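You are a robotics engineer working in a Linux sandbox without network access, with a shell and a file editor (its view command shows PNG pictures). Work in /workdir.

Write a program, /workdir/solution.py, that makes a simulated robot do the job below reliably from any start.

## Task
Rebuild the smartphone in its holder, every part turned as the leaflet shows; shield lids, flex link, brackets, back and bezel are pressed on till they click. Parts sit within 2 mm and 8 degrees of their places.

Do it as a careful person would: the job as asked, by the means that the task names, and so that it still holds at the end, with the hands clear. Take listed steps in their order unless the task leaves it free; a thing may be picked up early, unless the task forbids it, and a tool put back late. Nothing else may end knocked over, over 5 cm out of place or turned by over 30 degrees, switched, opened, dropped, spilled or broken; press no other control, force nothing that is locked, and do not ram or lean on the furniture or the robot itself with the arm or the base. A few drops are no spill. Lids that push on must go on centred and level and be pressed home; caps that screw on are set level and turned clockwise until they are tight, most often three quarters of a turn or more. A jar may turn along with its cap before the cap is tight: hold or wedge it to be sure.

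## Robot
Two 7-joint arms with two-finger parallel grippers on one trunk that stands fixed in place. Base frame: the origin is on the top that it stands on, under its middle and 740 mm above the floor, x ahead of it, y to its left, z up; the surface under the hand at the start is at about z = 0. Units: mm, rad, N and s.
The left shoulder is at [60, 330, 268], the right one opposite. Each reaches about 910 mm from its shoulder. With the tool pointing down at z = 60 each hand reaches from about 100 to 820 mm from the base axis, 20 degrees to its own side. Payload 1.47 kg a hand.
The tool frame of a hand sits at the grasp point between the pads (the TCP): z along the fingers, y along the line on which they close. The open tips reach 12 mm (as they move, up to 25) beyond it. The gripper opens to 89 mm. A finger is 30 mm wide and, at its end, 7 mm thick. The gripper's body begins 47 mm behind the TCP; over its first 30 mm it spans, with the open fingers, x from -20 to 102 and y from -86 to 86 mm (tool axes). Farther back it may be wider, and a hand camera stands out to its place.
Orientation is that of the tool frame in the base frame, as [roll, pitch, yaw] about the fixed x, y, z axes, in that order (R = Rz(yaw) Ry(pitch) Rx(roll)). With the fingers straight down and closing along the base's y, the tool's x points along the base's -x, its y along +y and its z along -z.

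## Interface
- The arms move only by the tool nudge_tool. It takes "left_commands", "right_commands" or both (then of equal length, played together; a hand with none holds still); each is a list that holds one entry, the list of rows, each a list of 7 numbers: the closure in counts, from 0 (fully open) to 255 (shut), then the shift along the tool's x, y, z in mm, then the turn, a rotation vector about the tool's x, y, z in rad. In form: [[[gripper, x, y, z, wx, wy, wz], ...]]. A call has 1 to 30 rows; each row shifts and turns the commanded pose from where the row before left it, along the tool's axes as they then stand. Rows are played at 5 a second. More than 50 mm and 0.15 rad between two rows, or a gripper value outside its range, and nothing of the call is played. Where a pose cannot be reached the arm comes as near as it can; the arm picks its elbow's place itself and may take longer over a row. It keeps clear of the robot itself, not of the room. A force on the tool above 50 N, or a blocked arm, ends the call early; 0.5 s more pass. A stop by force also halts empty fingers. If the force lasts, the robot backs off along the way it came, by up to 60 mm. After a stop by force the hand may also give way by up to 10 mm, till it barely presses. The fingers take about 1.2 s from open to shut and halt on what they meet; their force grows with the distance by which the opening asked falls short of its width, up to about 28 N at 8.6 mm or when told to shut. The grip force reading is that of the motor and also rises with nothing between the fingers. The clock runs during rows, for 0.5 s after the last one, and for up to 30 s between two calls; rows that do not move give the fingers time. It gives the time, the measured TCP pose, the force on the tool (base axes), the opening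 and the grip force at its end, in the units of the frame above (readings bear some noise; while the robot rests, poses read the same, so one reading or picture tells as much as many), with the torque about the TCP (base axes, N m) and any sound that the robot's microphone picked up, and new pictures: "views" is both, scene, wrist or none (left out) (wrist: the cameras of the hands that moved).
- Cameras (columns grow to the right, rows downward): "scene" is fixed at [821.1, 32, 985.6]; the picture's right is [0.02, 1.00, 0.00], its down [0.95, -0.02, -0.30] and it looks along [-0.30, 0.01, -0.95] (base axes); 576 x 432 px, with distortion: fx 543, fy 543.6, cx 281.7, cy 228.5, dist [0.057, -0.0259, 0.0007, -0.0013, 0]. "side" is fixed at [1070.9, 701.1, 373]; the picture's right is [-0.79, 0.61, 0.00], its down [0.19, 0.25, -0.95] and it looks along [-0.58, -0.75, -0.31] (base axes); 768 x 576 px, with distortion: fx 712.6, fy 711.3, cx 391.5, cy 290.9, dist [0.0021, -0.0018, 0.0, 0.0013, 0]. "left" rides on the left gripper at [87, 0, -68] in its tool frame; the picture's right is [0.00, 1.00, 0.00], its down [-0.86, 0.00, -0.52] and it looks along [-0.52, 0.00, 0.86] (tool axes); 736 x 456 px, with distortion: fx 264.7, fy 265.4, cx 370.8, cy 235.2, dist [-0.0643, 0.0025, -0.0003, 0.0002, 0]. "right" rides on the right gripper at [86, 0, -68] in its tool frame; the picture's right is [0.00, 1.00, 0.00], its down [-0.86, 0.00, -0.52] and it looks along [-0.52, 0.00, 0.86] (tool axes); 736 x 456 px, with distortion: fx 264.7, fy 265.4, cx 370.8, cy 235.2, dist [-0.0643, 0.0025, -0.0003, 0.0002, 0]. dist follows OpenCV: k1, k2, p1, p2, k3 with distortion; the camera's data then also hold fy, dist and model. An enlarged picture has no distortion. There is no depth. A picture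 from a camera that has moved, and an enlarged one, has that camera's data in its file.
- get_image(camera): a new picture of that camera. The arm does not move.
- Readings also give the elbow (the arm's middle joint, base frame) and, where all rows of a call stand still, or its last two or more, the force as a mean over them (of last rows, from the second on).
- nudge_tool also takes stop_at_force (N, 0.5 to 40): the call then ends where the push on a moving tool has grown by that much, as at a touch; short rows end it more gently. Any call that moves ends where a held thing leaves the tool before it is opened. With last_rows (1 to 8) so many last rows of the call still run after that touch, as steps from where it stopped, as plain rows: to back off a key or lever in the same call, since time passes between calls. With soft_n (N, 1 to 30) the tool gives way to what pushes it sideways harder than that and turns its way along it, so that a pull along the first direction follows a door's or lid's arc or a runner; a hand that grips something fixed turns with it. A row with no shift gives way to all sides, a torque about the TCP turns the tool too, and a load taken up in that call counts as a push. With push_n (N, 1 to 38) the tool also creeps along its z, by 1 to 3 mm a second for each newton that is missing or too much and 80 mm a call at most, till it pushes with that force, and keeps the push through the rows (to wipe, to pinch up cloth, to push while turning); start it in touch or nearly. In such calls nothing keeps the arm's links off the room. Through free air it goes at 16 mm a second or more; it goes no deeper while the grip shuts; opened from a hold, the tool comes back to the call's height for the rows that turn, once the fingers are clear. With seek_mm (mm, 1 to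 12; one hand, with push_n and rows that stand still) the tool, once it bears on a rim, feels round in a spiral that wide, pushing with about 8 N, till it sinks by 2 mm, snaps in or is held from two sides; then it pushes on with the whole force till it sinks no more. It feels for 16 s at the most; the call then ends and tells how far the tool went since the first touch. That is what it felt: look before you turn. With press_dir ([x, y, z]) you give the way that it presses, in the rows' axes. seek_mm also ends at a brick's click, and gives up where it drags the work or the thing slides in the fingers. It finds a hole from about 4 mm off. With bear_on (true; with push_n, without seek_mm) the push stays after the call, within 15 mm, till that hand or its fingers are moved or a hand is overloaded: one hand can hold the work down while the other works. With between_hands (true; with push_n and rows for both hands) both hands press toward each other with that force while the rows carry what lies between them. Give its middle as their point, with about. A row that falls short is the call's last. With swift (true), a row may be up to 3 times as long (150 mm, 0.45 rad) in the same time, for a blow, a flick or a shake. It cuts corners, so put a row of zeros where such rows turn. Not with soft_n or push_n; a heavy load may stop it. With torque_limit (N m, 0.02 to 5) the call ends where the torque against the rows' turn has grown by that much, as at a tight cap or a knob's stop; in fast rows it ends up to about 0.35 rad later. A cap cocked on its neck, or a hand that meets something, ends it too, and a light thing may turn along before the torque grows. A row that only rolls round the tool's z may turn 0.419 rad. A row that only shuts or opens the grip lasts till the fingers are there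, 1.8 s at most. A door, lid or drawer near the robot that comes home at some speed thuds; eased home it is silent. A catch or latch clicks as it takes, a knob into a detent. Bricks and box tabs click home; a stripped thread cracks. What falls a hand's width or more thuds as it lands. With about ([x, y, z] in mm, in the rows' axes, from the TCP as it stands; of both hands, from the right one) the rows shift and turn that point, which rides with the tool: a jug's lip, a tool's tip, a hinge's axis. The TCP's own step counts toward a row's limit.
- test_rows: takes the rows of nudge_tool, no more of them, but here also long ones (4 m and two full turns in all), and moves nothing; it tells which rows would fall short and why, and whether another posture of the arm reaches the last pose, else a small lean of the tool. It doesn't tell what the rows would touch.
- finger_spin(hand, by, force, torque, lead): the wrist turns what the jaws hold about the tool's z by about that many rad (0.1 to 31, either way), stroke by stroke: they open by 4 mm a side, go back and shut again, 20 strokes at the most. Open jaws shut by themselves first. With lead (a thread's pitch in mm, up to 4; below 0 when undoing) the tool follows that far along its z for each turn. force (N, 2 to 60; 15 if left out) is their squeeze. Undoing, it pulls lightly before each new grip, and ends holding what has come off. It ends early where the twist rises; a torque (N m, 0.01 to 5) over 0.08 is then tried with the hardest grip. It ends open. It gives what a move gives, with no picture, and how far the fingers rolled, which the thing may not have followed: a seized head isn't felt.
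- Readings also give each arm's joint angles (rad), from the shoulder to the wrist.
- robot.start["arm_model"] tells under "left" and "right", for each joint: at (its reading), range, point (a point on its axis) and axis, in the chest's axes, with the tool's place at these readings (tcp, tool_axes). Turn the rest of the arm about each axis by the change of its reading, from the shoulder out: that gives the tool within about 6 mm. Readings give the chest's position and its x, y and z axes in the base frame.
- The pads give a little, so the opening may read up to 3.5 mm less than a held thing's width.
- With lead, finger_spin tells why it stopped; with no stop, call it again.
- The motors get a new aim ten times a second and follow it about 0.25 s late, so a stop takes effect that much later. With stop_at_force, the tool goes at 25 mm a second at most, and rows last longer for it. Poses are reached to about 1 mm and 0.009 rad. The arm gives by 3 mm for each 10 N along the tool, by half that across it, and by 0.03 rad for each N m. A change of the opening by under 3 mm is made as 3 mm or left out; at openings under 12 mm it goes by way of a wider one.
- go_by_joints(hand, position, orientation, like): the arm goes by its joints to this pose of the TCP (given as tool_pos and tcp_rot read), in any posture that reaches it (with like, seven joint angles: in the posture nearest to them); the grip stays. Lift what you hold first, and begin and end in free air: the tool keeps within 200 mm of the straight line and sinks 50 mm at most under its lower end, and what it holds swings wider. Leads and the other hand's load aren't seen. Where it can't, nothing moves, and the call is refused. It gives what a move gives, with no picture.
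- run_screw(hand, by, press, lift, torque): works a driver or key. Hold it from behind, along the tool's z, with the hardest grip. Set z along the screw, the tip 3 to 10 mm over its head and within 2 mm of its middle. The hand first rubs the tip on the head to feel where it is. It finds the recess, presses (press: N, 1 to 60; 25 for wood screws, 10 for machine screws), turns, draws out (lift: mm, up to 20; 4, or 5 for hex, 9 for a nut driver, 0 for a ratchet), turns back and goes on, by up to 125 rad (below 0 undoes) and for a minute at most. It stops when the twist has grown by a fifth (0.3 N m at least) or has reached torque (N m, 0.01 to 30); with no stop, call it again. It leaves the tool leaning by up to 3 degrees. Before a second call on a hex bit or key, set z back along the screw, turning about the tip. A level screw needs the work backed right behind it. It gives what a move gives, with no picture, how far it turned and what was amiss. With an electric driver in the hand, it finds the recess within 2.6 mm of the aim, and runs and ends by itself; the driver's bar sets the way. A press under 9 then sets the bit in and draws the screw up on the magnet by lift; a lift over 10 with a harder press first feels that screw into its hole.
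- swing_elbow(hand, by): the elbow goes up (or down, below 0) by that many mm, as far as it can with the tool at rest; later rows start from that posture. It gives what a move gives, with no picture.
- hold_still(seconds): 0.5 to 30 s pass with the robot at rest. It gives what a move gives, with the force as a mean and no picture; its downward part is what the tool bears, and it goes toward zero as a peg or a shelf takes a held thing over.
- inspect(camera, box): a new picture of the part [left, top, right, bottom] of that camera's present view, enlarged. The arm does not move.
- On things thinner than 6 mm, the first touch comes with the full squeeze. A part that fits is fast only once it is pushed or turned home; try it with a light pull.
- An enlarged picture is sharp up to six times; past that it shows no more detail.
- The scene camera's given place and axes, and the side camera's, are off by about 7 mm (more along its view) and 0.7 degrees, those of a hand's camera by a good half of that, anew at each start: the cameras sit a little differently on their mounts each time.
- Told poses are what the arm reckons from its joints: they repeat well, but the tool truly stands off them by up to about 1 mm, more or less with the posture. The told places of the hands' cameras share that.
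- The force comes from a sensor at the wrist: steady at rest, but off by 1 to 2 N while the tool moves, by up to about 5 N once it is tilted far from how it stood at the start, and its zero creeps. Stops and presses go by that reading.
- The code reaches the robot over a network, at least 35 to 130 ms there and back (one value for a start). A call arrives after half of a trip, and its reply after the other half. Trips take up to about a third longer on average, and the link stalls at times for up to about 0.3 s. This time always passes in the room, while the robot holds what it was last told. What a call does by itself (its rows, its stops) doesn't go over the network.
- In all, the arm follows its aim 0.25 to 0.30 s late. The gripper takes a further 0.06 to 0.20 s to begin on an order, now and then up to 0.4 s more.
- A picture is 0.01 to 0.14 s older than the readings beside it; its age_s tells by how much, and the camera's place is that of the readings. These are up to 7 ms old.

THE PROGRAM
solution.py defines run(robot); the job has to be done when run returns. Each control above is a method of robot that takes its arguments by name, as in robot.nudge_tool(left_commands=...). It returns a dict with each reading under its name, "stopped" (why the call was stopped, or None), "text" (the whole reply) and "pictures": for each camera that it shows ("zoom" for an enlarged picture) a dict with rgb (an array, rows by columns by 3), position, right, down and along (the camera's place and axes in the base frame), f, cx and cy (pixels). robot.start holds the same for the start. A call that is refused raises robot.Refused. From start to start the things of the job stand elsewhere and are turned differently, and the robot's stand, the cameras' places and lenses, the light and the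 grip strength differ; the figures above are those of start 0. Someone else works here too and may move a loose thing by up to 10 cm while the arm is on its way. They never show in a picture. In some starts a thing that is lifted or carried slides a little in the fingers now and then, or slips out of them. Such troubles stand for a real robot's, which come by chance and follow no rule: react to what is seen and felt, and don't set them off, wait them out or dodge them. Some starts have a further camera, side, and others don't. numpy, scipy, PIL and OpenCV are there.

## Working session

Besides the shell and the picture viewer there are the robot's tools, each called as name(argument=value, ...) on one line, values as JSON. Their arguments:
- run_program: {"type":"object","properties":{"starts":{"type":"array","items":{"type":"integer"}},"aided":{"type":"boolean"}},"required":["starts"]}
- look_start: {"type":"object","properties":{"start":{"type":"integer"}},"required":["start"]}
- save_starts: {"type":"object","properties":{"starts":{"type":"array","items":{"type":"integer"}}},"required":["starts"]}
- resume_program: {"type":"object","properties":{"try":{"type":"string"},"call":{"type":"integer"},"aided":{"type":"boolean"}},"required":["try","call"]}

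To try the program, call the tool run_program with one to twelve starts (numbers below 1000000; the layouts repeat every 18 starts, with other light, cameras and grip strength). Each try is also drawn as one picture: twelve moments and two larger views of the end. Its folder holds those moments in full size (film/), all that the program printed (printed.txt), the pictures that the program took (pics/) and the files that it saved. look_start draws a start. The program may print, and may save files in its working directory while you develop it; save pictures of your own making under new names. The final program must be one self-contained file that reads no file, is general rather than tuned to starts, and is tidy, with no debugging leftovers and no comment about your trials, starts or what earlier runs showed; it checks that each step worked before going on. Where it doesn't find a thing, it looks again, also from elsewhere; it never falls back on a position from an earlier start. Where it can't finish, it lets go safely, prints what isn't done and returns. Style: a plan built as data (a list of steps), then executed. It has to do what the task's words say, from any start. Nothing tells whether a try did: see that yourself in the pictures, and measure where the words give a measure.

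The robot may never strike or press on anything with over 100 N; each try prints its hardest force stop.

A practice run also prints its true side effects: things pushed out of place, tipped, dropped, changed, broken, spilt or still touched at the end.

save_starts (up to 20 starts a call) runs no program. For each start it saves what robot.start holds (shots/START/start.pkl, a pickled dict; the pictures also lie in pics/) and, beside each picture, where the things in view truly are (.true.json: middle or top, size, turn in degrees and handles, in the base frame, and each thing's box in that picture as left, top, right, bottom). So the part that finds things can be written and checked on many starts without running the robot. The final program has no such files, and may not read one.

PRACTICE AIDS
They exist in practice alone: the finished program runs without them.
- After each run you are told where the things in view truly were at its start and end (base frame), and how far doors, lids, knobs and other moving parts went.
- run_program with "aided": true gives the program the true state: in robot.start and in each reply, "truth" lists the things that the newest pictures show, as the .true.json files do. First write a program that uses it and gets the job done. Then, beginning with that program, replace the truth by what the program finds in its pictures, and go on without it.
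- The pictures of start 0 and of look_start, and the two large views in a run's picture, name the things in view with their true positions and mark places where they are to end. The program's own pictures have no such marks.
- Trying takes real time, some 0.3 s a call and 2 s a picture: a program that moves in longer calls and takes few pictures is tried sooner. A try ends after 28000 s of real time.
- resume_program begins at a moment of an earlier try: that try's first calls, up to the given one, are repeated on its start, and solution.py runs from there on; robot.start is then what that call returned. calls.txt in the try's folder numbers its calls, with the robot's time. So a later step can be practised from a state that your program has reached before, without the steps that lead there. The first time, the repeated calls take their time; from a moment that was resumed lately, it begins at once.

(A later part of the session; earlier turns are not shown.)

```bash
cd /workdir && cat src/i_job.py
```

```text
# ---------------------------------------------------------------- fitting a part

ATTEMPTS = 40
HARDEST_PRESS = 40.0
GIVE, SIDE_GIVE, SAG = 0.3, 0.15, 0.025      # mm for each N: the arm along and across the tool, and the holder
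TIPPING, LANE = (1.25, 1.42, 1.6), 28.0


class Fitter:
    """Brings one part from wherever it lies into its seat."""

    def __init__(self, bench, stock, part):
        self.bench, self.stock, self.part = bench, stock, part
        self.held, self.failed, self.depth = None, [], part.depth
        self.moves = self.shoves = self.balks = self.doubts = self.pushes = self.presses = self.upsets = 0

    @property
    def arm(self):
        return self.bench.arm

    @property
    def stuck(self):
        """Whether the part has to come off the holder, so that what lies under it can be checked."""
        return self.upsets >= 3

    def run(self):
        """Tells whether the part is home; if not, it lies clear of the holder."""
        bench, stock, part = self.bench, self.stock, self.part
        trouble, wary = "it would not lie flat", 0
        for arm in bench.arms:
            arm.heard = False
        for _ in range(ATTEMPTS):
            try:
                if wary:
                    self.let_go()
                log('==', part.name, snap(self))  # DEV
                found = stock.seek(part, wary)
                if not found:
                    trouble = "it was not found"
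                    break
                if self.stuck and not bench.on_holder(found[0].middle):
                    return False
                if self.advance(*found):
                    self.upsets += 1
                    self.settle()
                    stock.forget(part)
                    bench.seated.append(part)
                    return True
                wary = 0
            except Setback as setback:
                trouble, wary = setback, wary + 1
                log('SETBACK', setback)  # DEV
        raise Setback(trouble)

    def advance(self, sighting, views):
        """Do what brings the part a step further; tells whether it should now be at its seat."""
        part, pose = self.part, self.on_frame(sighting, views)
        offset = part.offset(pose)
        if offset < 1.0 + 0.3 * part.clicks and self.doubts < 2:
            self.doubts += 1
            return True
        near = offset < 8 or (offset < 16 and pose.tilt < 0.5 and len(self.failed) > 1)
        if near and self.pushes < 4 and (self.failed or not (part.tall or self.stuck)):
            self.push_home(pose)
            return True
        if offset >= 8 and part.clicks and self.bench.on_holder(sighting.middle, -10):
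            self.upsets += 3
        self.stock.note_stand(sighting)
        choice = self.choose(sighting, views[0])
        if isinstance(choice, Stroke):
            self.shove(sighting, choice)
            return False
        self.take(sighting, choice)
        if not choice.seat:
            self.set_aside(choice.tips)
            return False
        self.put_in(choice)
        return True

    def on_frame(self, sighting, views):
        """The part's pose in the frame's axes; if it lies on the frame, it is measured against that anew."""
        bench, shape = self.bench, self.part.shape
        if bench.on_holder(sighting.middle, -20):
            views = [bench.tied(view, shape.blocks(sighting.pose)) for view in views]
            if all(views):
                pose, _ = fit(views, shape, bench.frame.inv @ sighting.pose, (1, 1, 1, 0.1, 0.1, 0.1), blocks=bench.built())
                sighting.pose = bench.frame @ pose
                log('  on frame', fmt(Pose(self.part.seat).inv @ pose), round(_, 2))  # DEV
        return bench.frame.inv @ sighting.pose

    def let_go(self):
        """After a setback: set down what the hand still holds, and get clear."""
        arm = self.arm
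        if arm.holding:
            self.set_aside()
        else:
            arm.grip(min(FULL_WIDTH, arm.width + 4))
            arm.go(raised(arm.aim))

    def choose(self, sighting, view):
        """Pick the arm, and a grasp for the seat if the part lies well, else one for a bare place or a shove."""
        bench, part, pose = self.bench, self.part, sighting.pose
        around = Surroundings(sighting, view, self.stock, self.failed)
        grasps = rough_grasps(part, self.depth, pose, around.bearing)
        options = [bench.easiest((around.rate(g, pose), [pose @ g.tool], g) for g in grasps)]
        if options[0][0] > 4.5:
            options.append(bench.easiest(
                (cost + 2.5 + self.shoves, [s.start, s.start.moved(s.way)], s) for cost, s in around.strokes()))
        if pose.tilt < 0.07 and not self.stuck:
            grasps = [*seat_grasps(part, self.depth, bench.built(), bench.tippy)]
            detour = min(g.cost for g in grasps) + 1.0 + 2 * self.moves + 3 * part.large
            options.append(bench.easiest(
                (around.rate(g, pose) - detour, [pose @ g.tool, bench.frame @ g.seat @ g.tool], g) for g in grasps))
        cost, arm, choice = min(options, key=lambda option: option[0])
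        if cost > HOPELESS + 4 * (len(self.failed) + self.balks):
            self.balks += 1
            log(' hopeless', [round(float(o[0]), 2) for o in options])  # DEV
            raise Setback("the fingers cannot get at it")
        log(' choose', arm.side, 'costs', [round(float(o[0]), 2) for o in options], *((round(choice.cost, 2), 'w', choice.width, 'tool', fmt(choice.tool), 'seat', bool(choice.seat), 'lift', round(choice.lift, 2), round(choice.floor, 2), 'tips', choice.tips) if isinstance(choice, Grasp) else ('DRAG' if choice.leans else 'SHOVE', fmt(choice.start), choice.way)))  # DEV
        keep('clutter', view, part=part.name, P=pose, G=pose @ choice.tool if isinstance(choice, Grasp) else choice.start, w=getattr(choice, 'width', 0), chart=np.packbits(around.clutter > 0), n=around.clutter.shape)  # DEV
        bench.use(arm)
        return choice

    def note_failure(self, soles, why):
        self.failed.append(soles)
        raise Setback(why)

    def hover(self, tool, width, least):
        """The tool pose, raised by least or till the fingers clear the holder."""
        room = headroom(tool(finger_soles(width, PICK_GAP)), self.bench.built(self.bench.frame), 3)
        return tool.moved(max(least, 4 - room) * Z)

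    def shove(self, sighting, stroke):
        """Move the part away from what keeps the fingers off it."""
        arm, way = self.arm, stroke.way
        self.shoves += 1
        arm.set_opening(0)
        arm.travel(self.hover(stroke.start, 0, 22), stroke.start)
        wanted = stroke.start.p[2] - tip_length(0)
        if arm.feel(arm.tip_height - wanted + 6 * stroke.leans, stride=1):
            if arm.tip_height > wanted + 1.5 + stroke.leans:
                self.note_failure(arm.pose(finger_soles(0)), "the fingers met something")
            if not stroke.leans:
                arm.rise(1)
        low = arm.aim
        if not arm.go(low.moved(way), stride=2, stop_at_force=4):
            self.shoves += 2
        log('  shoved', arm.pose.p - low.p, round(arm.tip_height - wanted, 2), arm.read('force'), arm.reply['stopped'])  # DEV
        slack = unit(way) * (not stroke.leans)
        self.stock.expect(self.part, sighting.pose.moved(arm.aim.p - low.p - 2.5 * slack))
        back = arm.aim.moved(-3 * slack)
        arm.go(back, raised(back))

    def refit(self, sighting, within):
        """Look again at the part, which should be at the sighting's height and within that far of it."""
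        bench, shape, pose = self.bench, self.part.shape, sighting.pose
        view = self.arm.look_at(shape, pose)
        blocks = bench.built(bench.frame) if bench.on_holder(pose.p, 30) else []
        starts = pose, search_near(view, shape, pose, within, max(0.4, shape.radius / 60))[1]
        seen, score = max((fit([view], shape, start, (1, 1, 0.02, 0.003, 0.003, 0.05), blocks=blocks) for start in starts),
                          key=lambda item: item[1] - 0.02 * apart(item[0].p, pose.p))
        keep('refit', view, part=self.part.name, P=seen)  # DEV
        log('  refit', seen.p - pose.p, round(score, 2))  # DEV
        if score * colour_score([view], shape, seen, blocks) ** 0.7 < min(0.35, 0.45 * sighting.score):
            raise Setback("it is no longer there")
        sighting.pose = seen

    def reach_round(self, sighting, grasp):
        """Bring the open fingers down beside the part, and correct the sighting's height by touch."""
        arm, bench, shape = self.arm, self.bench, self.part.shape
        arm.set_opening(min(FULL_WIDTH, grasp.width + grasp.gap))
        tool = sighting.pose @ grasp.tool
        bottom, top = np.sort(shape.bounds(sighting.pose).corners()[:, 2])[[0, -1]]
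        arm.travel(self.hover(tool, grasp.width, max(20, top - lowest(tool) + 15)), tool)
        self.refit(sighting, 5)
        pose, tool = sighting.pose, sighting.pose @ grasp.tool
        arm.go(self.hover(tool, grasp.width, top + 8 - lowest(tool)))
        if bottom > bench.mat + 18 or (0.07 < pose.tilt < 3.07 and (self.part.large or bench.on_holder(pose.p, 5))):
            arm.feel(arm.tip_height - tip_level(tool, arm.width), stride=1)
        else:
            stand = STAND_HEIGHT * (abs(bottom - STAND_HEIGHT - bench.mat) < 2)
            touched = arm.feel(arm.tip_height - bottom + stand + 2)
            error = min((arm.tip_height + height - bottom for height in (0, stand)), key=abs)
            if touched and -3 < error < (1.3 if grasp.seat else 0):
                sighting.pose = pose.moved(error * Z)
            log('  touch', touched, round(error, 2), arm.read('force'))  # DEV
        wanted = tip_level(sighting.pose @ grasp.tool, arm.width)
        ground = bench.mat + 1 if -2.5 < bottom - bench.mat < 1 else bottom
        if arm.tip_height > max(wanted + grasp.spare + min(0.6, 0.15 * len(self.failed)), ground + 1):
            log('  above wanted', round(arm.tip_height - wanted, 2))  # DEV
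            self.note_failure(grasp.soles(arm.pose), "the fingers met something")
        wanted = min(wanted - 0.1, tip_level(tool, arm.width) + 0.3)
        for step in range(3):
            if abs(wanted - arm.tip_height) < 0.5 or (not step and arm.tip_height > wanted):
                break
            arm.rise(np.round(wanted - arm.tip_height))
        log('  depth error', round(wanted - arm.tip_height, 2))  # DEV

    def draw_out(self, pose):
        """Pull the held part from under the rim of the tray that bears the frame."""
        points = self.bench.frame.inv(pose(self.part.solid))
        inset = np.array([TRAY.w, TRAY.h]) / 2 + 1.5 - np.abs(points[:, :2])
        under = (points[:, 2] < TRAY.z0 + 1) & np.all(inset > 0, axis=1)
        if under.any():
            k = inset[under].max(0).argmin()
            way = self.bench.frame.R[:, k] * np.sign(points[under, k].mean())
            self.arm.go(self.arm.aim.moved(inset[under, k].max() * way), stride=2, stop_at_force=5)

    def take(self, sighting, grasp):
        """Pick the part up, and note its pose in the tool's axes."""
        arm, part = self.arm, self.part
        self.stock.doubted.append(sighting.middle)
        self.reach_round(sighting, grasp)
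        if grasp.seat:
            self.refit(sighting, 1.5)
        self.held, soles = arm.pose.inv @ sighting.pose, grasp.soles(arm.pose)
        arm.grip(grasp.width - SQUEEZE)
        log('  shut', arm.width, arm.read('grip_force'), arm.read('force'))  # DEV
        if self.bench.on_holder(sighting.middle) and arm.width > grasp.width + grasp.gap - PICK_GAP + 1.5:
            arm.grip(grasp.width + grasp.gap)
            self.note_failure(soles, "the fingers caught something else")
        self.draw_out(sighting.pose)
        if not (arm.holding and arm.rise(10) and arm.holding):
            self.failed += [soles] * (self.depth > part.depth)
            self.depth = min(self.depth + 0.5, part.depth + 1)
            raise Setback("the fingers lost it")
        self.stock.take(sighting)
        self.failed, self.balks, self.doubts, self.pushes = [], 0, 0, 0
        if grasp.seat:
            if abs(arm.width - grasp.width) > 0.7:
                raise Setback("it sits askew in the fingers")
            grip = Pose((grasp.body.x, grasp.body.y, 0))
            squared = turn(-wrap(self.held.yaw, np.pi / 2) * Z) @ self.held.R
            self.held = Pose((self.held @ grip).p * (1, 0, 1), squared) @ grip.inv
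            self.sight_held(arm.look_at(part.shape, arm.pose @ self.held), first=True)

    def sight_held(self, view, first=False):
        """Measure the held part's pose, or check it. To the camera, a sag looks much like a slide along the fingers."""
        shape, pose, reaches = self.part.shape, view.tool @ self.held, (14, 7, 3, 2, 1.5)
        seen, score = fit([view], shape, pose, (1, 1, 1 if self.part is BACK else 0.05, 0.02, 0.02, 0.02), reaches)
        changed = score < 0.3 or np.linalg.norm(seen.p - pose.p) > (1.0 if first else 0.6)
        log('  held', view.tool.R.T @ (seen.p - pose.p), np.degrees(rotvec_of(seen.R @ pose.R.T)), round(score, 2), self.arm.width)  # DEV
        if changed:
            sagged = (fit([view], shape, pose.moved(-sag * Z), (0.15, 0.15, 1, 0.03, 0.03, 0.02), reaches) for sag in (1, 2, 3))
            seen, score = max((*sagged, (seen, score - 0.05)), key=lambda item: item[1])
            log('  SLID', view.tool.R.T @ (seen.p - pose.p), np.degrees(rotvec_of(seen.R @ pose.R.T)), round(score, 2))  # DEV
        keep('held', view, part=self.part.name, P=seen)  # DEV
        if score < 0.3 or apart(seen.p, pose.p) > 2.5 or seen.tilt > pose.tilt + 0.1:
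            raise Setback("it slid in the fingers")
        if first or changed:
            self.held = view.tool.inv @ seen

    def carry(self, goal, low):
        """Travel with the part; if it falls on the way, it is expected near the hand."""
        arm = self.arm
        try:
            arm.travel(goal, low)
        finally:
            if not arm.holding:
                self.stock.expect_near(self.part, (arm.pose @ self.held).p)
        if not arm.holding:
            raise Setback("it slipped out of the fingers")

    def stance(self, yaw, pitch, place):
        """The tool pose in which the held part, or else the hand, touches down at a place."""
        shape, tool = self.part.shape, upright(0, 0, 0, yaw, -pitch)
        bottom = min(lowest(tool), shape.bounds(tool @ self.held).corners()[:, 2].min())
        return tool.moved((*(place - (tool @ self.held)(shape.middle))[:2], place[2] - bottom))

    def tumble(self, tool):
        """The way in which the held part has to be toppled to lie face up; zero unless it stands on edge."""
        up = (tool @ self.held).R[:, 2]
        return -unit(up * (1, 1, 0)) * (-0.7 < up[2] < 0.5)

    def resting_poses(self, tips):
        """The tool poses in which the held part may be set down, roughly the best first, each after its cost."""
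        arm, stand, held = self.arm, self.stock.stands.get(self.part), upright(0, 0, 0, 0) @ self.held
        if stand and not tips and held.tilt < 0.3 and abs(wrap(held.yaw, np.pi / 2)) < 0.05:
            for yaw in stand.yaw - held.yaw + np.pi * np.arange(2):
                yield -1, self.stance(yaw, 0, stand.p)
        for pitch in TIPPING if tips else (0,):
            trial = self.stance(0, pitch, 0 * Z)
            lane = LANE * self.tumble(trial).any()
            if pitch <= min(TIPPING) or (lane and lowest(trial) > 1):
                places = self.stock.bare_places(self.part, arm.pose.p, lane)
                for cost, place in places[:30] + places[30::10]:
                    for wrist in (0, 0.5, -0.5, 1, -1, 1.5, -1.5):
                        tool = self.stance(arm.outward(place) + wrist, pitch, np.array([*place[:2], self.bench.mat]))
                        way = LANE * self.tumble(tool)
                        brink = self.stock.astray(place + 2 * way) if lane else 0
                        yield cost + 4 * (max(TIPPING) - pitch) + 0.2 * brink, tool.moved(-way)

    def set_aside(self, tips=False):
        """Set the held part down on its stand or on a bare place of the mat, with the hand tipped over if need be.

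        A part that is left on its edge is let go on the move, so that it tumbles onto its underside.
        """
        arm, bench, part = self.arm, self.bench, self.part
        things = bench.built(bench.frame) + self.stock.blocks(part)
        things += [Block(Pose(place), np.full(3, 8)) for place, _ in self.stock.spots]
        best = np.inf, None
        for cost, tool in self.resting_poses(tips):
            if cost < best[0]:
                sweep = 3.5 * LANE * self.tumble(tool)
                hand = np.vstack([tool(HAND[:, :3]) + t * sweep for t in (0, 0.5, 1)])
                cost += max(0, 6 - min(np.min(thing.distance(hand) - np.tile(HAND[:, 3], 3)) for thing in things))
                if cost < best[0]:
                    cost += 2.5 * max(arm.strain(tool), arm.strain(tool.moved(sweep)) if sweep.any() else 0)
                    best = min(best, (cost, (tool, sweep)), key=lambda item: item[0])
        if not best[1]:
            raise Setback("there is no bare place for it")
        tool, sweep = best[1]
        log(' aside', round(best[0], 2), fmt(tool), sweep)  # DEV
        self.moves += 1
        self.carry(tool.moved(8 * Z), tool)
        touched = arm.feel(16)
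        log('  down', touched, arm.pose.p - tool.p, arm.read('force'), arm.read('joint angles'))  # DEV
        pose, opening = arm.pose @ self.held, min(FULL_WIDTH, arm.width + 6)
        if sweep.any():
            arm.rise(7)
            arm.play([arm.aim.moved(t * sweep / 4) for t in range(1, 5)], openings=(arm.opening, arm.opening, opening + 4))
            log('  swept', arm.reply['stopped'], arm.read('joint angles'), arm.read('force'))  # DEV
        arm.grip(opening)
        if tips or sweep.any():
            self.stock.expect_near(part, pose(part.shape.middle) + sweep / 2)
        else:
            self.stock.expect(part, pose)
        arm.go(raised(arm.aim))

    def sight_goal(self, grasp, check=False):
        """The seat's exact pose in a new picture, or None where the holder has gone."""
        arm, bench, part, base = self.arm, self.bench, self.part, self.part.base
        view = arm.look_at(part.shape, arm.pose @ self.held, 30)
        if check:
            self.sight_held(view)
        blocks = part.shape.blocks(arm.pose @ self.held)
        frame = bench.sight_frame(view, blocks)
        if frame and base:
            seen, score = fit([view], base.shape, frame @ Pose(base.seat), (0.3, 0.3, 0.02, 0.001, 0.001, 0.01),
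                              (3, 2, 1.5), blocks + bench.built(frame, base))
            log('     base', fmt((frame @ Pose(base.seat)).inv @ seen), round(score, 2))  # DEV
            frame = seen @ Pose(base.seat).inv if score > 0.5 else frame
        if frame and check: keep('seat', view, part=part.name, P=arm.pose @ self.held, F=frame)  # DEV
        return frame and frame @ grasp.seat

    def over_seat(self, grasp, hover):
        """Carry the part over its seat; gives the seat's exact pose."""
        arm, bench = self.arm, self.bench
        for _ in range(2):
            tool = bench.frame @ grasp.seat @ self.held.inv
            self.carry(tool.moved((hover + 5) * Z), tool)
            seat = self.sight_goal(grasp, check=True)
            if seat:
                return seat
            bench.use(bench.other)
            try:
                bench.find_holder()
            finally:
                bench.use(arm)
        raise Setback("the holder keeps moving")

    def steer(self, grasp, seat, hover, tolerance):
        """Bring the held part exactly over its seat, by sight for the last bit; gives the seat's pose."""
        arm, part = self.arm, self.part
        for step in range(12):
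            goal = seat.moved(hover * Z)
            if part.misfit(arm.pose @ self.held, goal) < 0.6 and abs((arm.pose @ self.held).p[2] - goal.p[2]) < 1:
                seat = self.sight_goal(grasp) or seat
                log('     resight', goal.inv(seat.moved(hover * Z).p))  # DEV
                goal = seat.moved(hover * Z)
            misfit = part.misfit(arm.pose @ self.held, goal)
            shift, rotvec = best_step(arm.pose, self.held, goal, part)
            log('     steer', round(misfit, 2), shift, np.round(rotvec / ANGLE_STEP), arm.read('joint angles') if misfit > 1 else '')  # DEV
            if not arm.holding or not shift[2] and (misfit < tolerance + 0.015 * step or not np.any([shift, rotvec])):
                break
            arm.play([arm.aim.moved(shift, rotvec)], still=2, stop_at_force=4)
        return seat

    def lower(self, steps):
        """Sink by single millimetres till something is met, and ease off it again; gives the part's lowest pose."""
        arm, free = self.arm, self.arm.read("force")[2]
        for _ in range(steps):
            if arm.holding and arm.read("force")[2] - free < 1.5:
                arm.rise(-1)
        pose = arm.pose @ self.held
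        log('     force', round(arm.read("force")[2] - free, 1))  # DEV
        for _ in range(2):
            if arm.read("force")[2] - free > 0.8:
                arm.rise(1)
        return pose

    def put_in(self, grasp):
        """Lower the part into its seat as far as the fingers allow, and let it go."""
        arm, part = self.arm, self.part
        clear = max(part.rim, grasp.lift)
        hover = grasp.floor if grasp.floor > clear else clear + 1.5
        seat = self.over_seat(grasp, hover)
        self.stock.expect(part, seat)
        for attempt in range(5):
            tolerance = 0.15 + 0.04 * attempt
            seat = self.steer(grasp, seat, hover, tolerance)
            log('  steered', fmt(seat.inv @ arm.pose @ self.held))  # DEV
            if part.misfit(arm.pose @ self.held, seat) > 0.6 and arm.holding:
                continue
            pose = self.lower(int(np.clip(hover - grasp.floor + 0.5, 0, 7)))
            log('     down', (seat.inv @ pose).p, round(part.misfit(pose, seat), 2), 'eased', (seat.inv @ arm.pose @ self.held).p)  # DEV
            if (seat.inv @ pose).p[2] < part.rim - 0.9 or not arm.holding:
                break
            seat = self.sight_goal(grasp) or seat
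            log('     seen', (seat.inv @ arm.pose @ self.held).p, round(part.misfit(arm.pose @ self.held, seat), 2))  # DEV
            if part.misfit(arm.pose @ self.held, seat) < tolerance + 0.15 or attempt == 4:
                break
            arm.rise(1)
        arm.grip(grasp.width + RELEASE_GAP)
        arm.rise(25)

    def check(self):
        """See that the part is at its seat; gives how far off it is."""
        offset = self.bench.sight_seat(self.bench.examine(self.part), self.part)
        if offset > 2.6:
            raise Setback("it is not at its seat")
        return offset

    def push_home(self, pose):
        """Push a part that lies on the rim of its seat from the side, till it drops in."""
        arm, bench, part = self.arm, self.bench, self.part
        self.pushes += 1
        self.stock.expect(part, bench.frame @ Pose(part.seat))
        strokes = sorted(strokes_on(part, pose, bench.built()), key=lambda stroke: -stroke[0])[:12]
        merit, start, end = max(strokes, key=lambda stroke: stroke[0] - 0.3 * arm.strain(bench.frame @ stroke[1]))
        arm.set_opening(0)
        arm.travel((bench.frame @ start).moved(12 * Z), bench.frame @ start)
        frame = bench.sight_frame(arm.look_at(FRAME, bench.frame), part.shape.blocks(bench.frame @ pose))
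        if not frame:
            raise Setback("the holder has moved")
        start, end = frame @ start, frame @ end
        drop = np.floor(arm.tip_height - start.p[2] + tip_length(0))
        log('  push', fmt(Pose(part.seat).inv @ pose), round(merit, 2), fmt(frame.inv @ start), round(arm.tip_height - drop - frame.p[2], 2))  # DEV
        if arm.feel(drop, stride=1):
            raise Setback("the fingers met something")
        low, ahead, free = arm.aim, unit(end.p - start.p), arm.read("force")
        for _ in range(20):
            if (arm.pose.p - end.p) @ ahead > 0.2 * self.pushes or np.linalg.norm(arm.read("force") - free) > 6:
                break
            arm.go(arm.aim.moved(ahead), still=2)
            log('  pushed', round((arm.pose.p - end.p) @ ahead, 2), arm.read('force') - free, arm.reply['stopped'])  # DEV
        arm.go(low, low.moved(28 * Z), still=0)

    def press(self, spot):
        """Press with the shut fingers, ever harder if the part is to click; gives its height over its seat.

        The arm bends sideways under the load, so each step also gives way to the sideways force.
        """
        arm, part, frame = self.arm, self.part, self.bench.frame
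        top = np.add(part.seat, (*spot, part.top))
        options = sorted(presses_on(top, self.bench.built()), key=lambda option: -option[1])[:8]
        tool = frame @ max(options, key=lambda option: option[1] - 0.3 * arm.strain(frame @ option[0]))[0]
        arm.set_opening(0)
        arm.travel(tool.moved(7 * Z), tool)
        free = arm.read("force")
        arm.feel(10, stride=1)
        start, highest = arm.aim, 1.95 + 0.2 * self.presses if part.clicks else 2.8
        self.presses += 1
        for steps_left in range(14 if part.clicks else 1, -1, -1):
            force = arm.read("force") - free
            height = frame.inv((*arm.pose.p[:2], arm.tip_height))[2] - top[2] + SAG * force[2]
            step = min(2.0, GIVE * ((HARDEST_PRESS if part.clicks else 7) - force[2]))
            if start is arm.aim: log('     touch', round(height, 2), force)  # DEV
            if arm.heard or height > highest + 0.6 * (arm.aim is not start) or step < 0.5 or not steps_left:
                break
            arm.play([arm.aim.moved((*(1.5 * SIDE_GIVE * force[:2]), -step))], still=2)
        log('     press', round(height, 2), force, arm.heard, arm.reply['stopped'] or '')  # DEV
        arm.go(start, start.moved(25 * Z), still=0)
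        return height

    def settle(self):
        """Make sure that the part is home: by its click if it has one, else by sight."""
        offset = self.check()
        if self.part.clicks:
            heights = [self.press(spot) for spot in self.part.spots if not self.arm.heard]
            home = self.arm.heard or (self.doubts and max(heights) < 0.35)
        else:
            if 1.0 < offset < 1.9:
                self.press((0, 0))
                offset = self.check()
            home = offset < 1.0 + 0.3 * self.doubts
        if not home:
            raise Setback("it did not go home")
```

```bash
cd /workdir && cat src/f_grasp.py src/c_parts.py
```

```text
# ---------------------------------------------------------------- choosing grasps and strokes

PICK_GAP, RELEASE_GAP, SQUEEZE = 5.0, 3.0, 2.0
SHOVES, DRAGS = (16, 45, 90), (10, 30, 70)
BACK_PITCH = 0.4
STEP_SCATTER = 0.25


@dataclass
class Grasp:
    """How the hand holds a part: the tool's pose in the part's axes, and where the part is then taken."""
    tool: Pose
    body: Box
    width: float
    cost: float
    gap: float = PICK_GAP
    spare: float = 0.6      # how much higher the fingers may stay
    seat: Pose = None       # None: the part is only set aside
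    lift: float = 0.0       # how far above its seat the fingers come to rest on something
    floor: float = 0.0      # how far above its seat they have to stay, lest they upset a neighbour
    tips: bool = False      # the hand tips over as it sets it aside

    def soles(self, tool):
        return tool(finger_soles(self.width, self.gap))

    def sweeps(self, tool, points):
        """Which of the points lie under the open fingers."""
        x, y, _ = np.abs(tool.inv(points)).T
        return (x < 17.5) & (y > self.width / 2 - 1) & (y < (self.width + self.gap) / 2 + 8.5)


def seat_grasps(part, depth, blocks, tippy):
    """The grasps on a part that lies flat, rated by how far the fingers let it go in (frame axes)."""
    for body, side in itertools.product(part.bodies, part.sides):
        width = (body.h, body.w)[side % 2]
        for offset in np.arange(-10.5, 11, 1.5) if width + PICK_GAP < FULL_WIDTH else ():
            tool = upright(body.x, body.y, body.z1 - depth + tip_length(width), side * np.pi / 2)
            tool = tool @ Pose((offset, 0, 0))
            soles = tool(finger_soles(width, RELEASE_GAP))
            for seat in part.seats():
                lift = max(0.0, -headroom(seat(soles), blocks, 0.3))
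                floor = 1.2 - headroom(seat(soles), tippy, 0.3)
                height = max(lift, floor, part.rim - 1.4)
                room = min((b.distance(seat(soles) + height * Z).min() for b in tippy), default=np.inf)
                cost = 0.003 * offset ** 2 + height + max(0, 2 - room)
                yield Grasp(tool, body, width, cost, seat=seat, lift=lift, floor=floor)


def closing_ways(part, pose, bearing):
    """Ways to close the fingers on a part: the direction, the width that they may end at, and a cost if it is unusual.

    A small part may also be taken across its corners, at turns counted from bearing.
    """
    size, level = np.ptp(part.solid, axis=0), np.flatnonzero(np.abs(pose.R[2]) < 0.6)
    for k, sign in itertools.product(level, SIGNS):
        yield sign * pose.R[:, k], size[k], 0.7 * (1 - k not in part.sides)
    for yaw in () if part.large else bearing + np.arange(24) * np.pi / 12:
        yield turn(yaw * Z) @ Y, size[level].min(), 1.5


def tipping_holds(part, body, x, overturned):
    """Offsets and pitches of the hand that let it tip a part over, which spans x along the fingers' width.

    A small part is taken at the fingers' far corner, so that the tipped hand can set it down. A long one is taken
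    with the hand pitched the other way, so that it can be stood up and beyond: by its end, unless it is too heavy.
    """
    if overturned and np.ptp(x) > 120:
        return [(12, BACK_PITCH / 2)]
    if overturned and np.ptp(x) > 29:
        return [(x.max() - max(body.corner, 5.5 - body.z1 + body.z0) - PAD_CORNER, BACK_PITCH)]
    return [] if overturned and part.large else [(10, 0), (11.5, 0)]


def rough_grasps(part, depth, pose, bearing):
    """The grasps that bring a part, however it lies, to a bare place and a step nearer to lying flat."""
    points, up = pose(part.solid), pose.R[:, 2]
    for body, (axis, least, unusual) in itertools.product(part.bodies, closing_ways(part, pose, bearing)):
        box = body.placed(pose)
        tool = upright(*box.pose.p[:2], 0, np.arctan2(-axis[0], axis[1]))
        (x, y, _), z = tool.inv(points).T, points[:, 2]
        reach = max(14.5, np.ptp(tool.inv(box.corners())[:, 0]) / 2 - 6)
        holds = [(share * reach, 0, False, unusual + 3 * (pose.tilt > 0.87) + share ** 2 + share ** 8)
                 for share in np.linspace(-1, 1, 21)]
        if unusual < 1 and abs(up @ axis) < 0.6 and not -2.6 < np.arctan2(up @ tool.R[:, 0], up[2]) < 0.87:
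            endwise = up[2] < -0.5 and least < max(body.w, body.h)
            holds += [(offset, pitch, True, unusual + (0.1 if pitch else 0.5 + endwise))
                      for offset, pitch in tipping_holds(part, body, x, up[2] < -0.5) if tool.inv(pose.p)[0] < 10]
        for offset, pitch, tips, cost in holds:
            ends = np.sort(y[np.abs(x - offset) < 18])[[0, -1]]
            extent, skin = np.ptp(ends), 0.7 + np.ptp(z) * abs(axis[2])
            faces = [z[(np.abs(x - offset) < 14.5) & (np.abs(y - end) < skin)] for end in ends]
            if all(map(len, faces)) and extent + PICK_GAP < FULL_WIDTH - 2:
                top, width = min(map(max, faces)), min(least, extent)
                deep = max(depth, (0.9 if pitch else 0.6) * (top - min(map(min, faces))))
                corner = Pose((PAD_CORNER, 0, tip_length(width)))
                grip = tool.moved((top - deep + tip_length(width)) * Z) @ Pose((offset, ends.mean(), 0))
                grip = grip @ corner @ Pose(R=turn(-pitch * Y)) @ corner.inv
                cost += 3 * abs(axis[2]) + 2 * max(0, 2.5 - top + z.min())
                yield Grasp(pose.inv @ grip, body, width, cost, extent - width + PICK_GAP,
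                            spare=deep - min(part.depth, 3.5) + 0.6, tips=tips)


@dataclass
class Stroke:
    """A move of the shut fingers that pushes a part from the side, or leans on it and drags it along."""
    start: Pose
    way: np.ndarray
    leans: bool = False

    def soles(self):
        return np.vstack([self.start(finger_soles(0)) + t * self.way for t in along(self.way)])


def along(way):
    return np.linspace(0, 1, 2 + int(np.linalg.norm(way) / 10))


class Surroundings:
    """What stands round a loose part: known things, whatever else a view shows, and where the fingers have failed."""

    def __init__(self, sighting, view, stock, failed):
        bench, part, (bottom, _) = stock.bench, sighting.part, sighting.span
        own = part.shape.bounds(sighting.pose)
        self.part, self.pose, self.bench, self.stock = part, sighting.pose, bench, stock
        self.bearing = bench.frame.yaw * bench.on_holder(sighting.middle, 40)
        self.blocks = bench.built(bench.frame) + stock.blocks(part)
        self.plan = Plan(view, sighting.middle, part.shape.radius + 60, 0.5)
        self.clutter = self.plan.clutter(own) * (not bench.on_holder(sighting.middle))
        self.ground = bottom + (MAT_THICKNESS + 1.5) * self.plan.mat(own) * (bottom < bench.mat - 2)
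        self.slides = abs(bottom - bench.mat) > 2
        self.suspects = [(points, self.plan.sample(self.clutter, points) + 0.02) for points in failed]

    def step_up(self, points):
        """How far the points would have to rise to clear the mat, where the part lies on the table beside it."""
        ground = self.plan.sample(self.ground, points)
        return np.max((ground - points[:, 2])[ground > self.ground.min()], initial=0)

    def hindrance(self, points, spare=0.0):
        """A cost for bringing the points down to where they are."""
        lowest_points = points[points[:, 2] < points[:, 2].min() + 1]
        return (2 * max(0, -headroom(points, self.blocks, 1.2) - spare) + np.clip(8 * (self.step_up(points) - spare), 0, 12)
                + min(1.5, 60 * self.plan.sample(self.clutter, lowest_points).mean())
                + max(0, 4 - self.bench.arm.leaflet.distance(points).min()))

    def rate(self, grasp, pose):
        tool = pose @ grasp.tool
        return grasp.cost + self.hindrance(grasp.soles(tool), grasp.spare) + sum(
            min(4, 8 * np.average(grasp.sweeps(tool, points), weights=odds)) for points, odds in self.suspects)

    def outcome(self, way):
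        """A cost for moving the part that way and taking it there; it is kept from the table's edge."""
        part, bench, middle = self.part, self.bench, self.pose(self.part.shape.middle)
        points = self.pose(part.solid)
        path = np.vstack([points + t * way + 1.5 * Z for t in along(way)[1:]])
        falls = bench.on_holder(middle) and not bench.on_holder(middle + way, -4)
        pose = self.pose.moved(way + falls * (bench.mat - points[:, 2].min()) * Z)
        brink = (self.stock.astray(middle + way) - self.stock.astray(middle)) * (unit(way)[0] > -0.5)
        return (np.linalg.norm(way) / 60 + 2 * falls + 2 * max(0, brink - 2)
                + min(10, 2 * max(0, -headroom(path, self.blocks, -1.2)) + 8 * self.step_up(middle + way * along(way)[:, None] - Z))
                + min((self.rate(grasp, pose) for grasp in rough_grasps(part, part.depth, pose, self.bearing)), default=4))

    def shoves(self):
        """Strokes from the side, each after its cost."""
        part, pose = self.part, self.pose
        points, level = pose(part.edges), pose.R[:, np.argmin(np.abs(pose.R[2]))]
        bottom = points[:, 2].min()
        for side, length in itertools.product(range(4), SHOVES if part.large else SHOVES[:2]):
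            tool = upright(*pose(part.shape.middle)[:2], tip_length(0), np.arctan2(level[1], level[0]) + side * np.pi / 2)
            way, (x, y, _) = -length * tool.R[:, 1], tool.inv(points).T
            outcome, behind = self.outcome(way), np.max(y + np.where(points[:, 2] > bottom + 8, RIB_THICKNESS, TIP_THICKNESS))
            for share in np.linspace(-1, 1, 9):
                offset = share * (np.ptp(x) / 2 + 10)
                met = np.abs(x - offset) < 15
                near = points[met & (y > y[met].max(initial=-np.inf) - 3), 2].max(initial=0)
                start = tool @ Pose((offset, behind + 2.5, 0))
                soles = Stroke(start, way).soles()
                lift = max(bottom + 1, 0.7 - headroom(soles, self.blocks, 0.7), self.step_up(soles) - 1)
                start = start.moved(lift * Z)
                cost = outcome + self.hindrance(start(finger_soles(0)), 1) + 3 * max(0, 2 + lift - near) + share ** 2
                yield cost, Stroke(start, way)

    def drags(self):
        """Strokes on the part's top, each after its cost; it slides on the table and the holder, but not on the mat."""
        points = self.pose(self.part.solid)
        top = np.r_[points[points[:, 2] > points[:, 2].max() - 1, :2].mean(0), points[:, 2].max() + tip_length(0)]
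        for eighth, length in itertools.product(range(8 * self.slides), DRAGS):
            way = turn((self.bearing + eighth * np.pi / 4) * Z) @ (length * X)
            outcome = self.outcome(way)
            for side, x, y in itertools.product(range(4), (0, -7, 7, -13, 13), (0, -4, 4)):
                stroke = Stroke(upright(*top, self.bearing + side * np.pi / 2) @ Pose((x, y, 0)), way, leans=True)
                yield outcome + self.hindrance(stroke.soles()) + 0.004 * x ** 2 + 0.04 * y ** 2, stroke

    def strokes(self):
        """Strokes that bring the part to where it is easier to take, each after its cost."""
        for cost, stroke in (*self.shoves(), *self.drags()):
            yield cost + sum(4 * np.average(np.abs(stroke.start.inv(soles)[:, :2] / (16, 7)).max(1) < 1, weights=odds)
                             for soles, odds in self.suspects), stroke


def presses_on(top, blocks):
    """Poses of the shut fingers on the spot top, each with the room that is left over other things."""
    for side in range(4):
        for offset in (0, -4, 4, -8, 8):
            tool = upright(top[0], top[1], top[2] + tip_length(0), side * np.pi / 2) @ Pose((offset, 0, 0))
            yield tool, min(headroom(tool(finger_soles(0)), blocks, 0.7), 0.8) - 0.02 * abs(offset)


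def strokes_on(part, pose, blocks):
    """Sideways strokes of the shut fingers that push a part back over its seat: merit, start and end (frame axes)."""
    seat = min(part.seats(), key=partial(part.misfit, pose))
    for box, side in itertools.product(part.bodies, range(4)):
        tool = seat @ upright(box.x, box.y, tip_length(0), side * np.pi / 2)
        corners = pose([(box.x + i * box.w / 2, box.y + j * box.h / 2, box.z1) for i in SIGNS for j in SIGNS])
        reach, half = tool.inv(corners)[:, 1], (box.h, box.w)[side % 2] / 2
        overhang, edge = reach.max() - half, corners[np.argsort(reach)[2:], 2].mean() - seat.p[2]
        for offset in np.arange(-12, 12.1, 3):
            end = tool @ Pose((offset, half + TIP_THICKNESS, 0))
            start = end @ Pose((0, max(overhang, 0) + 2, 0))
            soles = np.vstack([each(finger_soles(0)) for each in (start, end)])
            lift = max(edge - 4.5, 0.3 - headroom(soles, blocks, 0.3))
            need = np.clip(overhang, 0, 2) + 0.1 * overhang + edge - box.z1
            merit = need + np.interp(edge - lift, (0.3, 1, 3.5), (-3, 0, 0.8)) - 0.02 * abs(offset)
            yield merit, start.moved(lift * Z), end.moved(lift * Z)


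def best_step(tool, held, goal, part):
    """The step that is likely to bring a held part nearest to its goal, as a shift and a turn.

    The arm moves by whole millimetres, and not exactly; a lean by half degrees makes up the fractions.
    """
    corners = part.corners()
    level = np.round(rotvec_of(goal.R @ (tool @ held).R.T) / ANGLE_STEP)
    steps = []
    for lean in itertools.product(range(-3, 4), range(-3, 4), range(-1, 2)):
        rotvec = (level + lean) * ANGLE_STEP
        pose = tool.moved(0, rotvec) @ held
        for shift in np.round(goal.p - pose.p) * np.array([(1, 1, 1), (0, 0, 1)]):
            errors = goal.inv(pose(corners) + shift) - corners
            error = np.hypot(np.abs(errors[:, :2]).max(), STEP_SCATTER * shift[:2].any())
            steps.append((error + 0.15 * np.ptp(errors[:, 2]) + 0.03 * rotvec.any(), shift, rotvec))
    return min(steps, key=lambda step: step[0])[1:]


# ---------------------------------------------------------------- the phone, as the leaflet shows it
# Places are in the frame's axes: x to the right, y to the top end, z up from the frame's face.

POCKET_DEPTH, PLAY, BOARD_TOP, GUIDE_HEIGHT = 2.2, 0.25, 3.4, 2.1
FRAME_HEIGHT, STAND_HEIGHT, MAT_THICKNESS = 26.0, 9.0, 4.2
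SIGNS = (-1, 1)


@dataclass(eq=False)
class Part:
    """A part and how it goes in."""
    name: str
    shape: Shape
    seat: tuple
    turns: int = 2                  # ways round that look alike
    clicks: bool = False
    tippy: bool = False             # a finger that meets it may flip it out of its seat
    tall: bool = False              # it can be taken again from the rim of its seat
    depth: float = 3.5              # how far the finger tips reach down its sides
    rim: float = POCKET_DEPTH       # height of the walls that guide it
    sides: tuple = (0, 1, 2, 3)     # quarter turns of the hand in which it may be taken
    spots: tuple = ((0, 0),)        # where it is pressed
    bodies: list = None             # what the fingers may take
    base: "Part" = None             # the loose part that bears its guides
    top: float = None               # height at which it is pressed
    foot: tuple = None              # what goes between the walls
    posts: list = None              # x, y and size of the posts of the stand that it comes on

    def __post_init__(self):
        self.bodies = self.bodies or self.shape.boxes[:1]
        self.foot = self.foot or (self.bodies[0].w, self.bodies[0].h)
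        self.top = self.top or self.shape.size[2]
        self.posts = self.posts or [(0, 0, 0.75 * self.foot[0], 0.72 * self.foot[1])]

    def stand(self, pose):
        return [Box(*post, -STAND_HEIGHT, 0).placed(pose) for post in self.posts]

    def seats(self):
        return [flat(*self.seat, 2 * np.pi * k / self.turns) for k in range(self.turns)]

    @property
    def large(self):
        return self.shape.radius > 20

    @cached_property
    def edges(self):
        shape = self.shape
        return (shape.point + shape.bevel[:, None] * (shape.face_a + shape.face_b))[~shape.is_mark]

    @cached_property
    def solid(self):
        """Points on those of its edges that the fingers may squeeze."""
        gaps = np.min([body.placed(Pose()).distance(self.edges) for body in self.bodies], axis=0)
        return self.edges[gaps < (3 if len(self.bodies) == 1 else 0.01)]

    def corners(self):
        return np.array([(i * self.foot[0] / 2, j * self.foot[1] / 2, 0) for i in SIGNS for j in SIGNS])

    def misfit(self, pose, goal):
        """The largest sideways error of a corner of its foot."""
        return np.abs(goal.inv(pose(self.corners())) - self.corners())[:, :2].max()

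    def offset(self, pose):
        """How far a corner of its foot is from its place, given its pose in the frame's axes; height counts less."""
        errors = (seat.inv(pose(self.corners())) - self.corners() for seat in self.seats())
        return min(np.abs(error * (1, 1, 0.65)).max() for error in errors)


def guide(x, y, w, h, z, height=GUIDE_HEIGHT, colour=None):
    return Box(x, y, w, h, z, z + height, colour, outline=False)


def corner_guides(x, y, w, h, z, height=GUIDE_HEIGHT, colour=None):
    return [piece for i in SIGNS for j in SIGNS for piece in (
        guide(x + i * (w / 2 + 1), y + j * (h / 2 - 0.6), 1.4, 4.4, z, height, colour),
        guide(x + i * (w / 2 - 0.6), y + j * (h / 2 + 1), 4.4, 1.4, z, height, colour))]


def socket(y):
    return [Mark(0, y, 10.05, 2.6, BOARD_TOP + 0.1, "gold"),
            *(guide(i * 6.5, y, 1.4, 7, BOARD_TOP, colour="black") for i in SIGNS)]


def module(name, x, y, w, h, height, colour, *marks):
    shape = Shape(Box(0, 0, w, h, 0, height, colour, bevel=0.85), *marks)
    return Part(name, shape, (x, y, -POCKET_DEPTH), turns=4 if w == h else 2, tippy=True, tall=True)


def lens(diameter):
    return [Box(0, 0, 0.8 * diameter, 0.8 * diameter, 5.2, 6.75, outline=False),
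            Mark(0, 0, diameter, None, 6.75, "black", proud=1.55), Mark(0, 0, 0.48 * diameter, None, 6.8, "blue")]


def board(name, x, y, w, h, rim, colour, *pieces):
    shape = Shape(Box(0, 0, w + 2 * rim, h + 2 * rim, POCKET_DEPTH, BOARD_TOP, colour, bevel=0.3, corner=1.3),
                  Box(0, 0, w, h, 0, POCKET_DEPTH, outline=False), *pieces,
                  Mark(0, 0, w - 0.4, h - 0.4, 0.2, "silver", facing=-1))
    return Part(name, shape, (x, y, -POCKET_DEPTH), turns=1, depth=3.0, sides=(1, 3), foot=(w, h))


def lid(name, x, w, h, colour):
    shape = Shape(Box(0, 0, w, h, 0, 3, colour, bevel=0.6),
                  *(Mark(i * (w / 2 - 3), j * (h / 2 - 3), 1.2, None, 3.05) for i in SIGNS for j in SIGNS))
    return Part(name, shape, (x, 39, BOARD_TOP - POCKET_DEPTH), clicks=True, depth=3.1, base=MAIN_BOARD)


def bracket(name, y, h, colour):
    shape = Shape(Box(0, 0, 59.4, h, 4.4, 5.4, colour, bevel=0.2),
                  *(Box(i * 28.7, 0, 2, h, 0, 4.4, colour, bevel=0.2) for i in SIGNS))
    return Part(name, shape, (0, y, 0), clicks=True, tall=True, depth=3.9, sides=(1, 3),
                bodies=[Box(0, 0, 59.4, h, 0, 5.4)], posts=[(i * 28.7, 0, 5.5, h - 1) for i in SIGNS])


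EARPIECE = module("earpiece", 20.5, 59, 12, 9, 5, "white", Mark(0, 0, 8.05, 5.05, 5.1, "black"))
FRONT_CAMERA = module("front camera", 8, 59, 8, 10, 6, "black", Mark(0, 0, 5.05, 6.05, 6.1, "copper"))
WIDE_CAMERA = module("wide camera", -4.5, 59, 12, 12, 5.2, "gold", *lens(8.5))
MAIN_CAMERA = module("main camera", -20, 59, 14, 14, 5.2, "silver", *lens(10.6))
CHARGING_BOARD = board("charging board", 0, -57, 20, 14, 1, "blue", *socket(4),
                       Box(0, -5.5, 8.9, 6.9, BOARD_TOP, 6, "silver", bevel=0.9))
JACK = module("headphone jack", 19, -57, 9, 16, 5.7, "blue", Mark(0, 0, 3.05, 12.05, 5.8, "gold"))
RINGER = module("ringer", -20, -57, 13, 16, 5.7, "black", Mark(0, 0, 9.05, 11.05, 5.8, "silver"))
VIBRATOR = module("vibration unit", 23, -35, 10, 13, 5, "silver", Mark(0, 0, 10, 3.05, 5.1, "red", "+y-y"))
ANTENNA = module("antenna", 23, -14.5, 8, 20, 5, "purple", Mark(0, 0, 2.05, 16.05, 5.1, "gold"))
FINGERPRINT = module("fingerprint sensor", 23, 6, 11, 11, 5.4, "gold", Mark(0, 0, 8, None, 5.5, "black"))
MAIN_BOARD = board("main board", 0, 34, 50, 26, 2, "green", *socket(-10.5),
                   Mark(-13, 5, 14.05, 9.05, BOARD_TOP + 0.1, "black"),
                   Mark(14, 5, 9.05, 7.05, BOARD_TOP + 0.1, "black"),
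                   *corner_guides(-13, 5, 20, 13, BOARD_TOP, colour="gold"),
                   *corner_guides(14, 5, 15, 11, BOARD_TOP, colour="gold"))
BATTERY = Part("battery", Shape(Box(0, 0, 42, 60, 0, 5, "black", bevel=0.8), Mark(0, 26.5, 42, 7, 5.1, "gold", "-y")),
               (-6, -15, -1.8), turns=1, rim=1.8)
PLUGS = [Box(0, i * 38.25, 11, 7, 0, 3, "black", bevel=0.4) for i in SIGNS]
FLEX = Part("flex link", Shape(*PLUGS, *(Mark(0, plug.y, 9.05, 5.05, 3.1, "silver") for plug in PLUGS),
                               Box(0, 0, 9, 69.5, 2.6, 2.9, "copper")),
            (0, -14.75, BOARD_TOP - POCKET_DEPTH), clicks=True, depth=3.3, sides=(1, 3),
            spots=((0, 0), (0, 38.25), (0, -38.25)), bodies=PLUGS, foot=(11, 83.5),
            posts=[(0, plug.y, 7, 7) for plug in PLUGS])
SMALL_LID = lid("small shield lid", 14, 15, 11, "copper")
LARGE_LID = lid("large shield lid", -13, 20, 13, "silver")
BLACK_BRACKET = bracket("black bracket", -54, 13.7, "black")
SILVER_BRACKET = bracket("silver bracket", 23.8, 8.6, "silver")
BACK = Part("back", Shape(Box(0, 0, 64, 140, 0, 6.7, "teal", bevel=0.5, corner=2.5),
                          Mark(-20, 59, 11, None, 6.75, "black"), Mark(-4.5, 59, 8.9, None, 6.75, "black"),
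                          Mark(23, 6, 9, None, 6.75), *corner_guides(-12.25, 59, 33, 17, 6.7, 1.4), trust=0.1),
            (0, 0, 0), turns=1, clicks=True, tall=True, depth=5, top=6.7)
BEZEL = Part("bezel", Shape(Box(0, 0, 33, 17, 0, 2.6, "black", bevel=0.5, corner=3),
                            *(Mark(i * 7.75, 0, d, None, z) for i in SIGNS for d, z in ((11.1, 2.6), (7.8, 3.0)))),
             (-12.25, 59, 6.7), clicks=True, depth=3.1, rim=1.4)

LEAFLET = [
    (EARPIECE, FRONT_CAMERA, WIDE_CAMERA, MAIN_CAMERA),
    (CHARGING_BOARD, JACK, RINGER),
    (VIBRATOR, ANTENNA, FINGERPRINT),
    (MAIN_BOARD,),
    (BATTERY,),
    (SMALL_LID, LARGE_LID, FLEX),
    (BLACK_BRACKET, SILVER_BRACKET),
    (BACK,),
    (BEZEL,),
]
PARTS = [part for panel in LEAFLET for part in panel]

TRAY = Box(0, 0, 68, 144, -7, -1.5, outline=False)
FRAME = Shape(
    Box(0, 0, 64, 140, -6, 0, outline=False),
    TRAY,
    Box(0, 0, 110, 190, -26, -14, bevel=0.85, corner=6),
    *(Box(0, i * 76, 39, 12, -14, -1, outline=False) for i in SIGNS),
    Box(0, -91, 16, 18, -14, 2, outline=False),
    *(guide(i * 30, y, 1.4, 4, 0) for i in SIGNS for y in (48, -43)),
    *(guide(i * 12, j * 68, 3.2, 1.4, 0) for i in SIGNS for j in SIGNS),
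    *(Mark(*p.seat[:2], p.foot[0] + 2 * PLAY, p.foot[1] + 2 * PLAY, 0) for p in PARTS if not p.clicks),
    step=1.5)
HOLDER = Shape(*FRAME.pieces, Mark(0, 0, 68, 144, 0), step=2)

SHEET = Shape(Box(0, 0, 420, 297, 0, 0.1, outline=False), Mark(0, 0, 420, 297, 0), step=8)
SHEET_LEAN = Pose(10 * Z, turn(np.pi / 2 * Z) @ turn(1.035 * X)) @ Pose((0, 148.5, 0))
```

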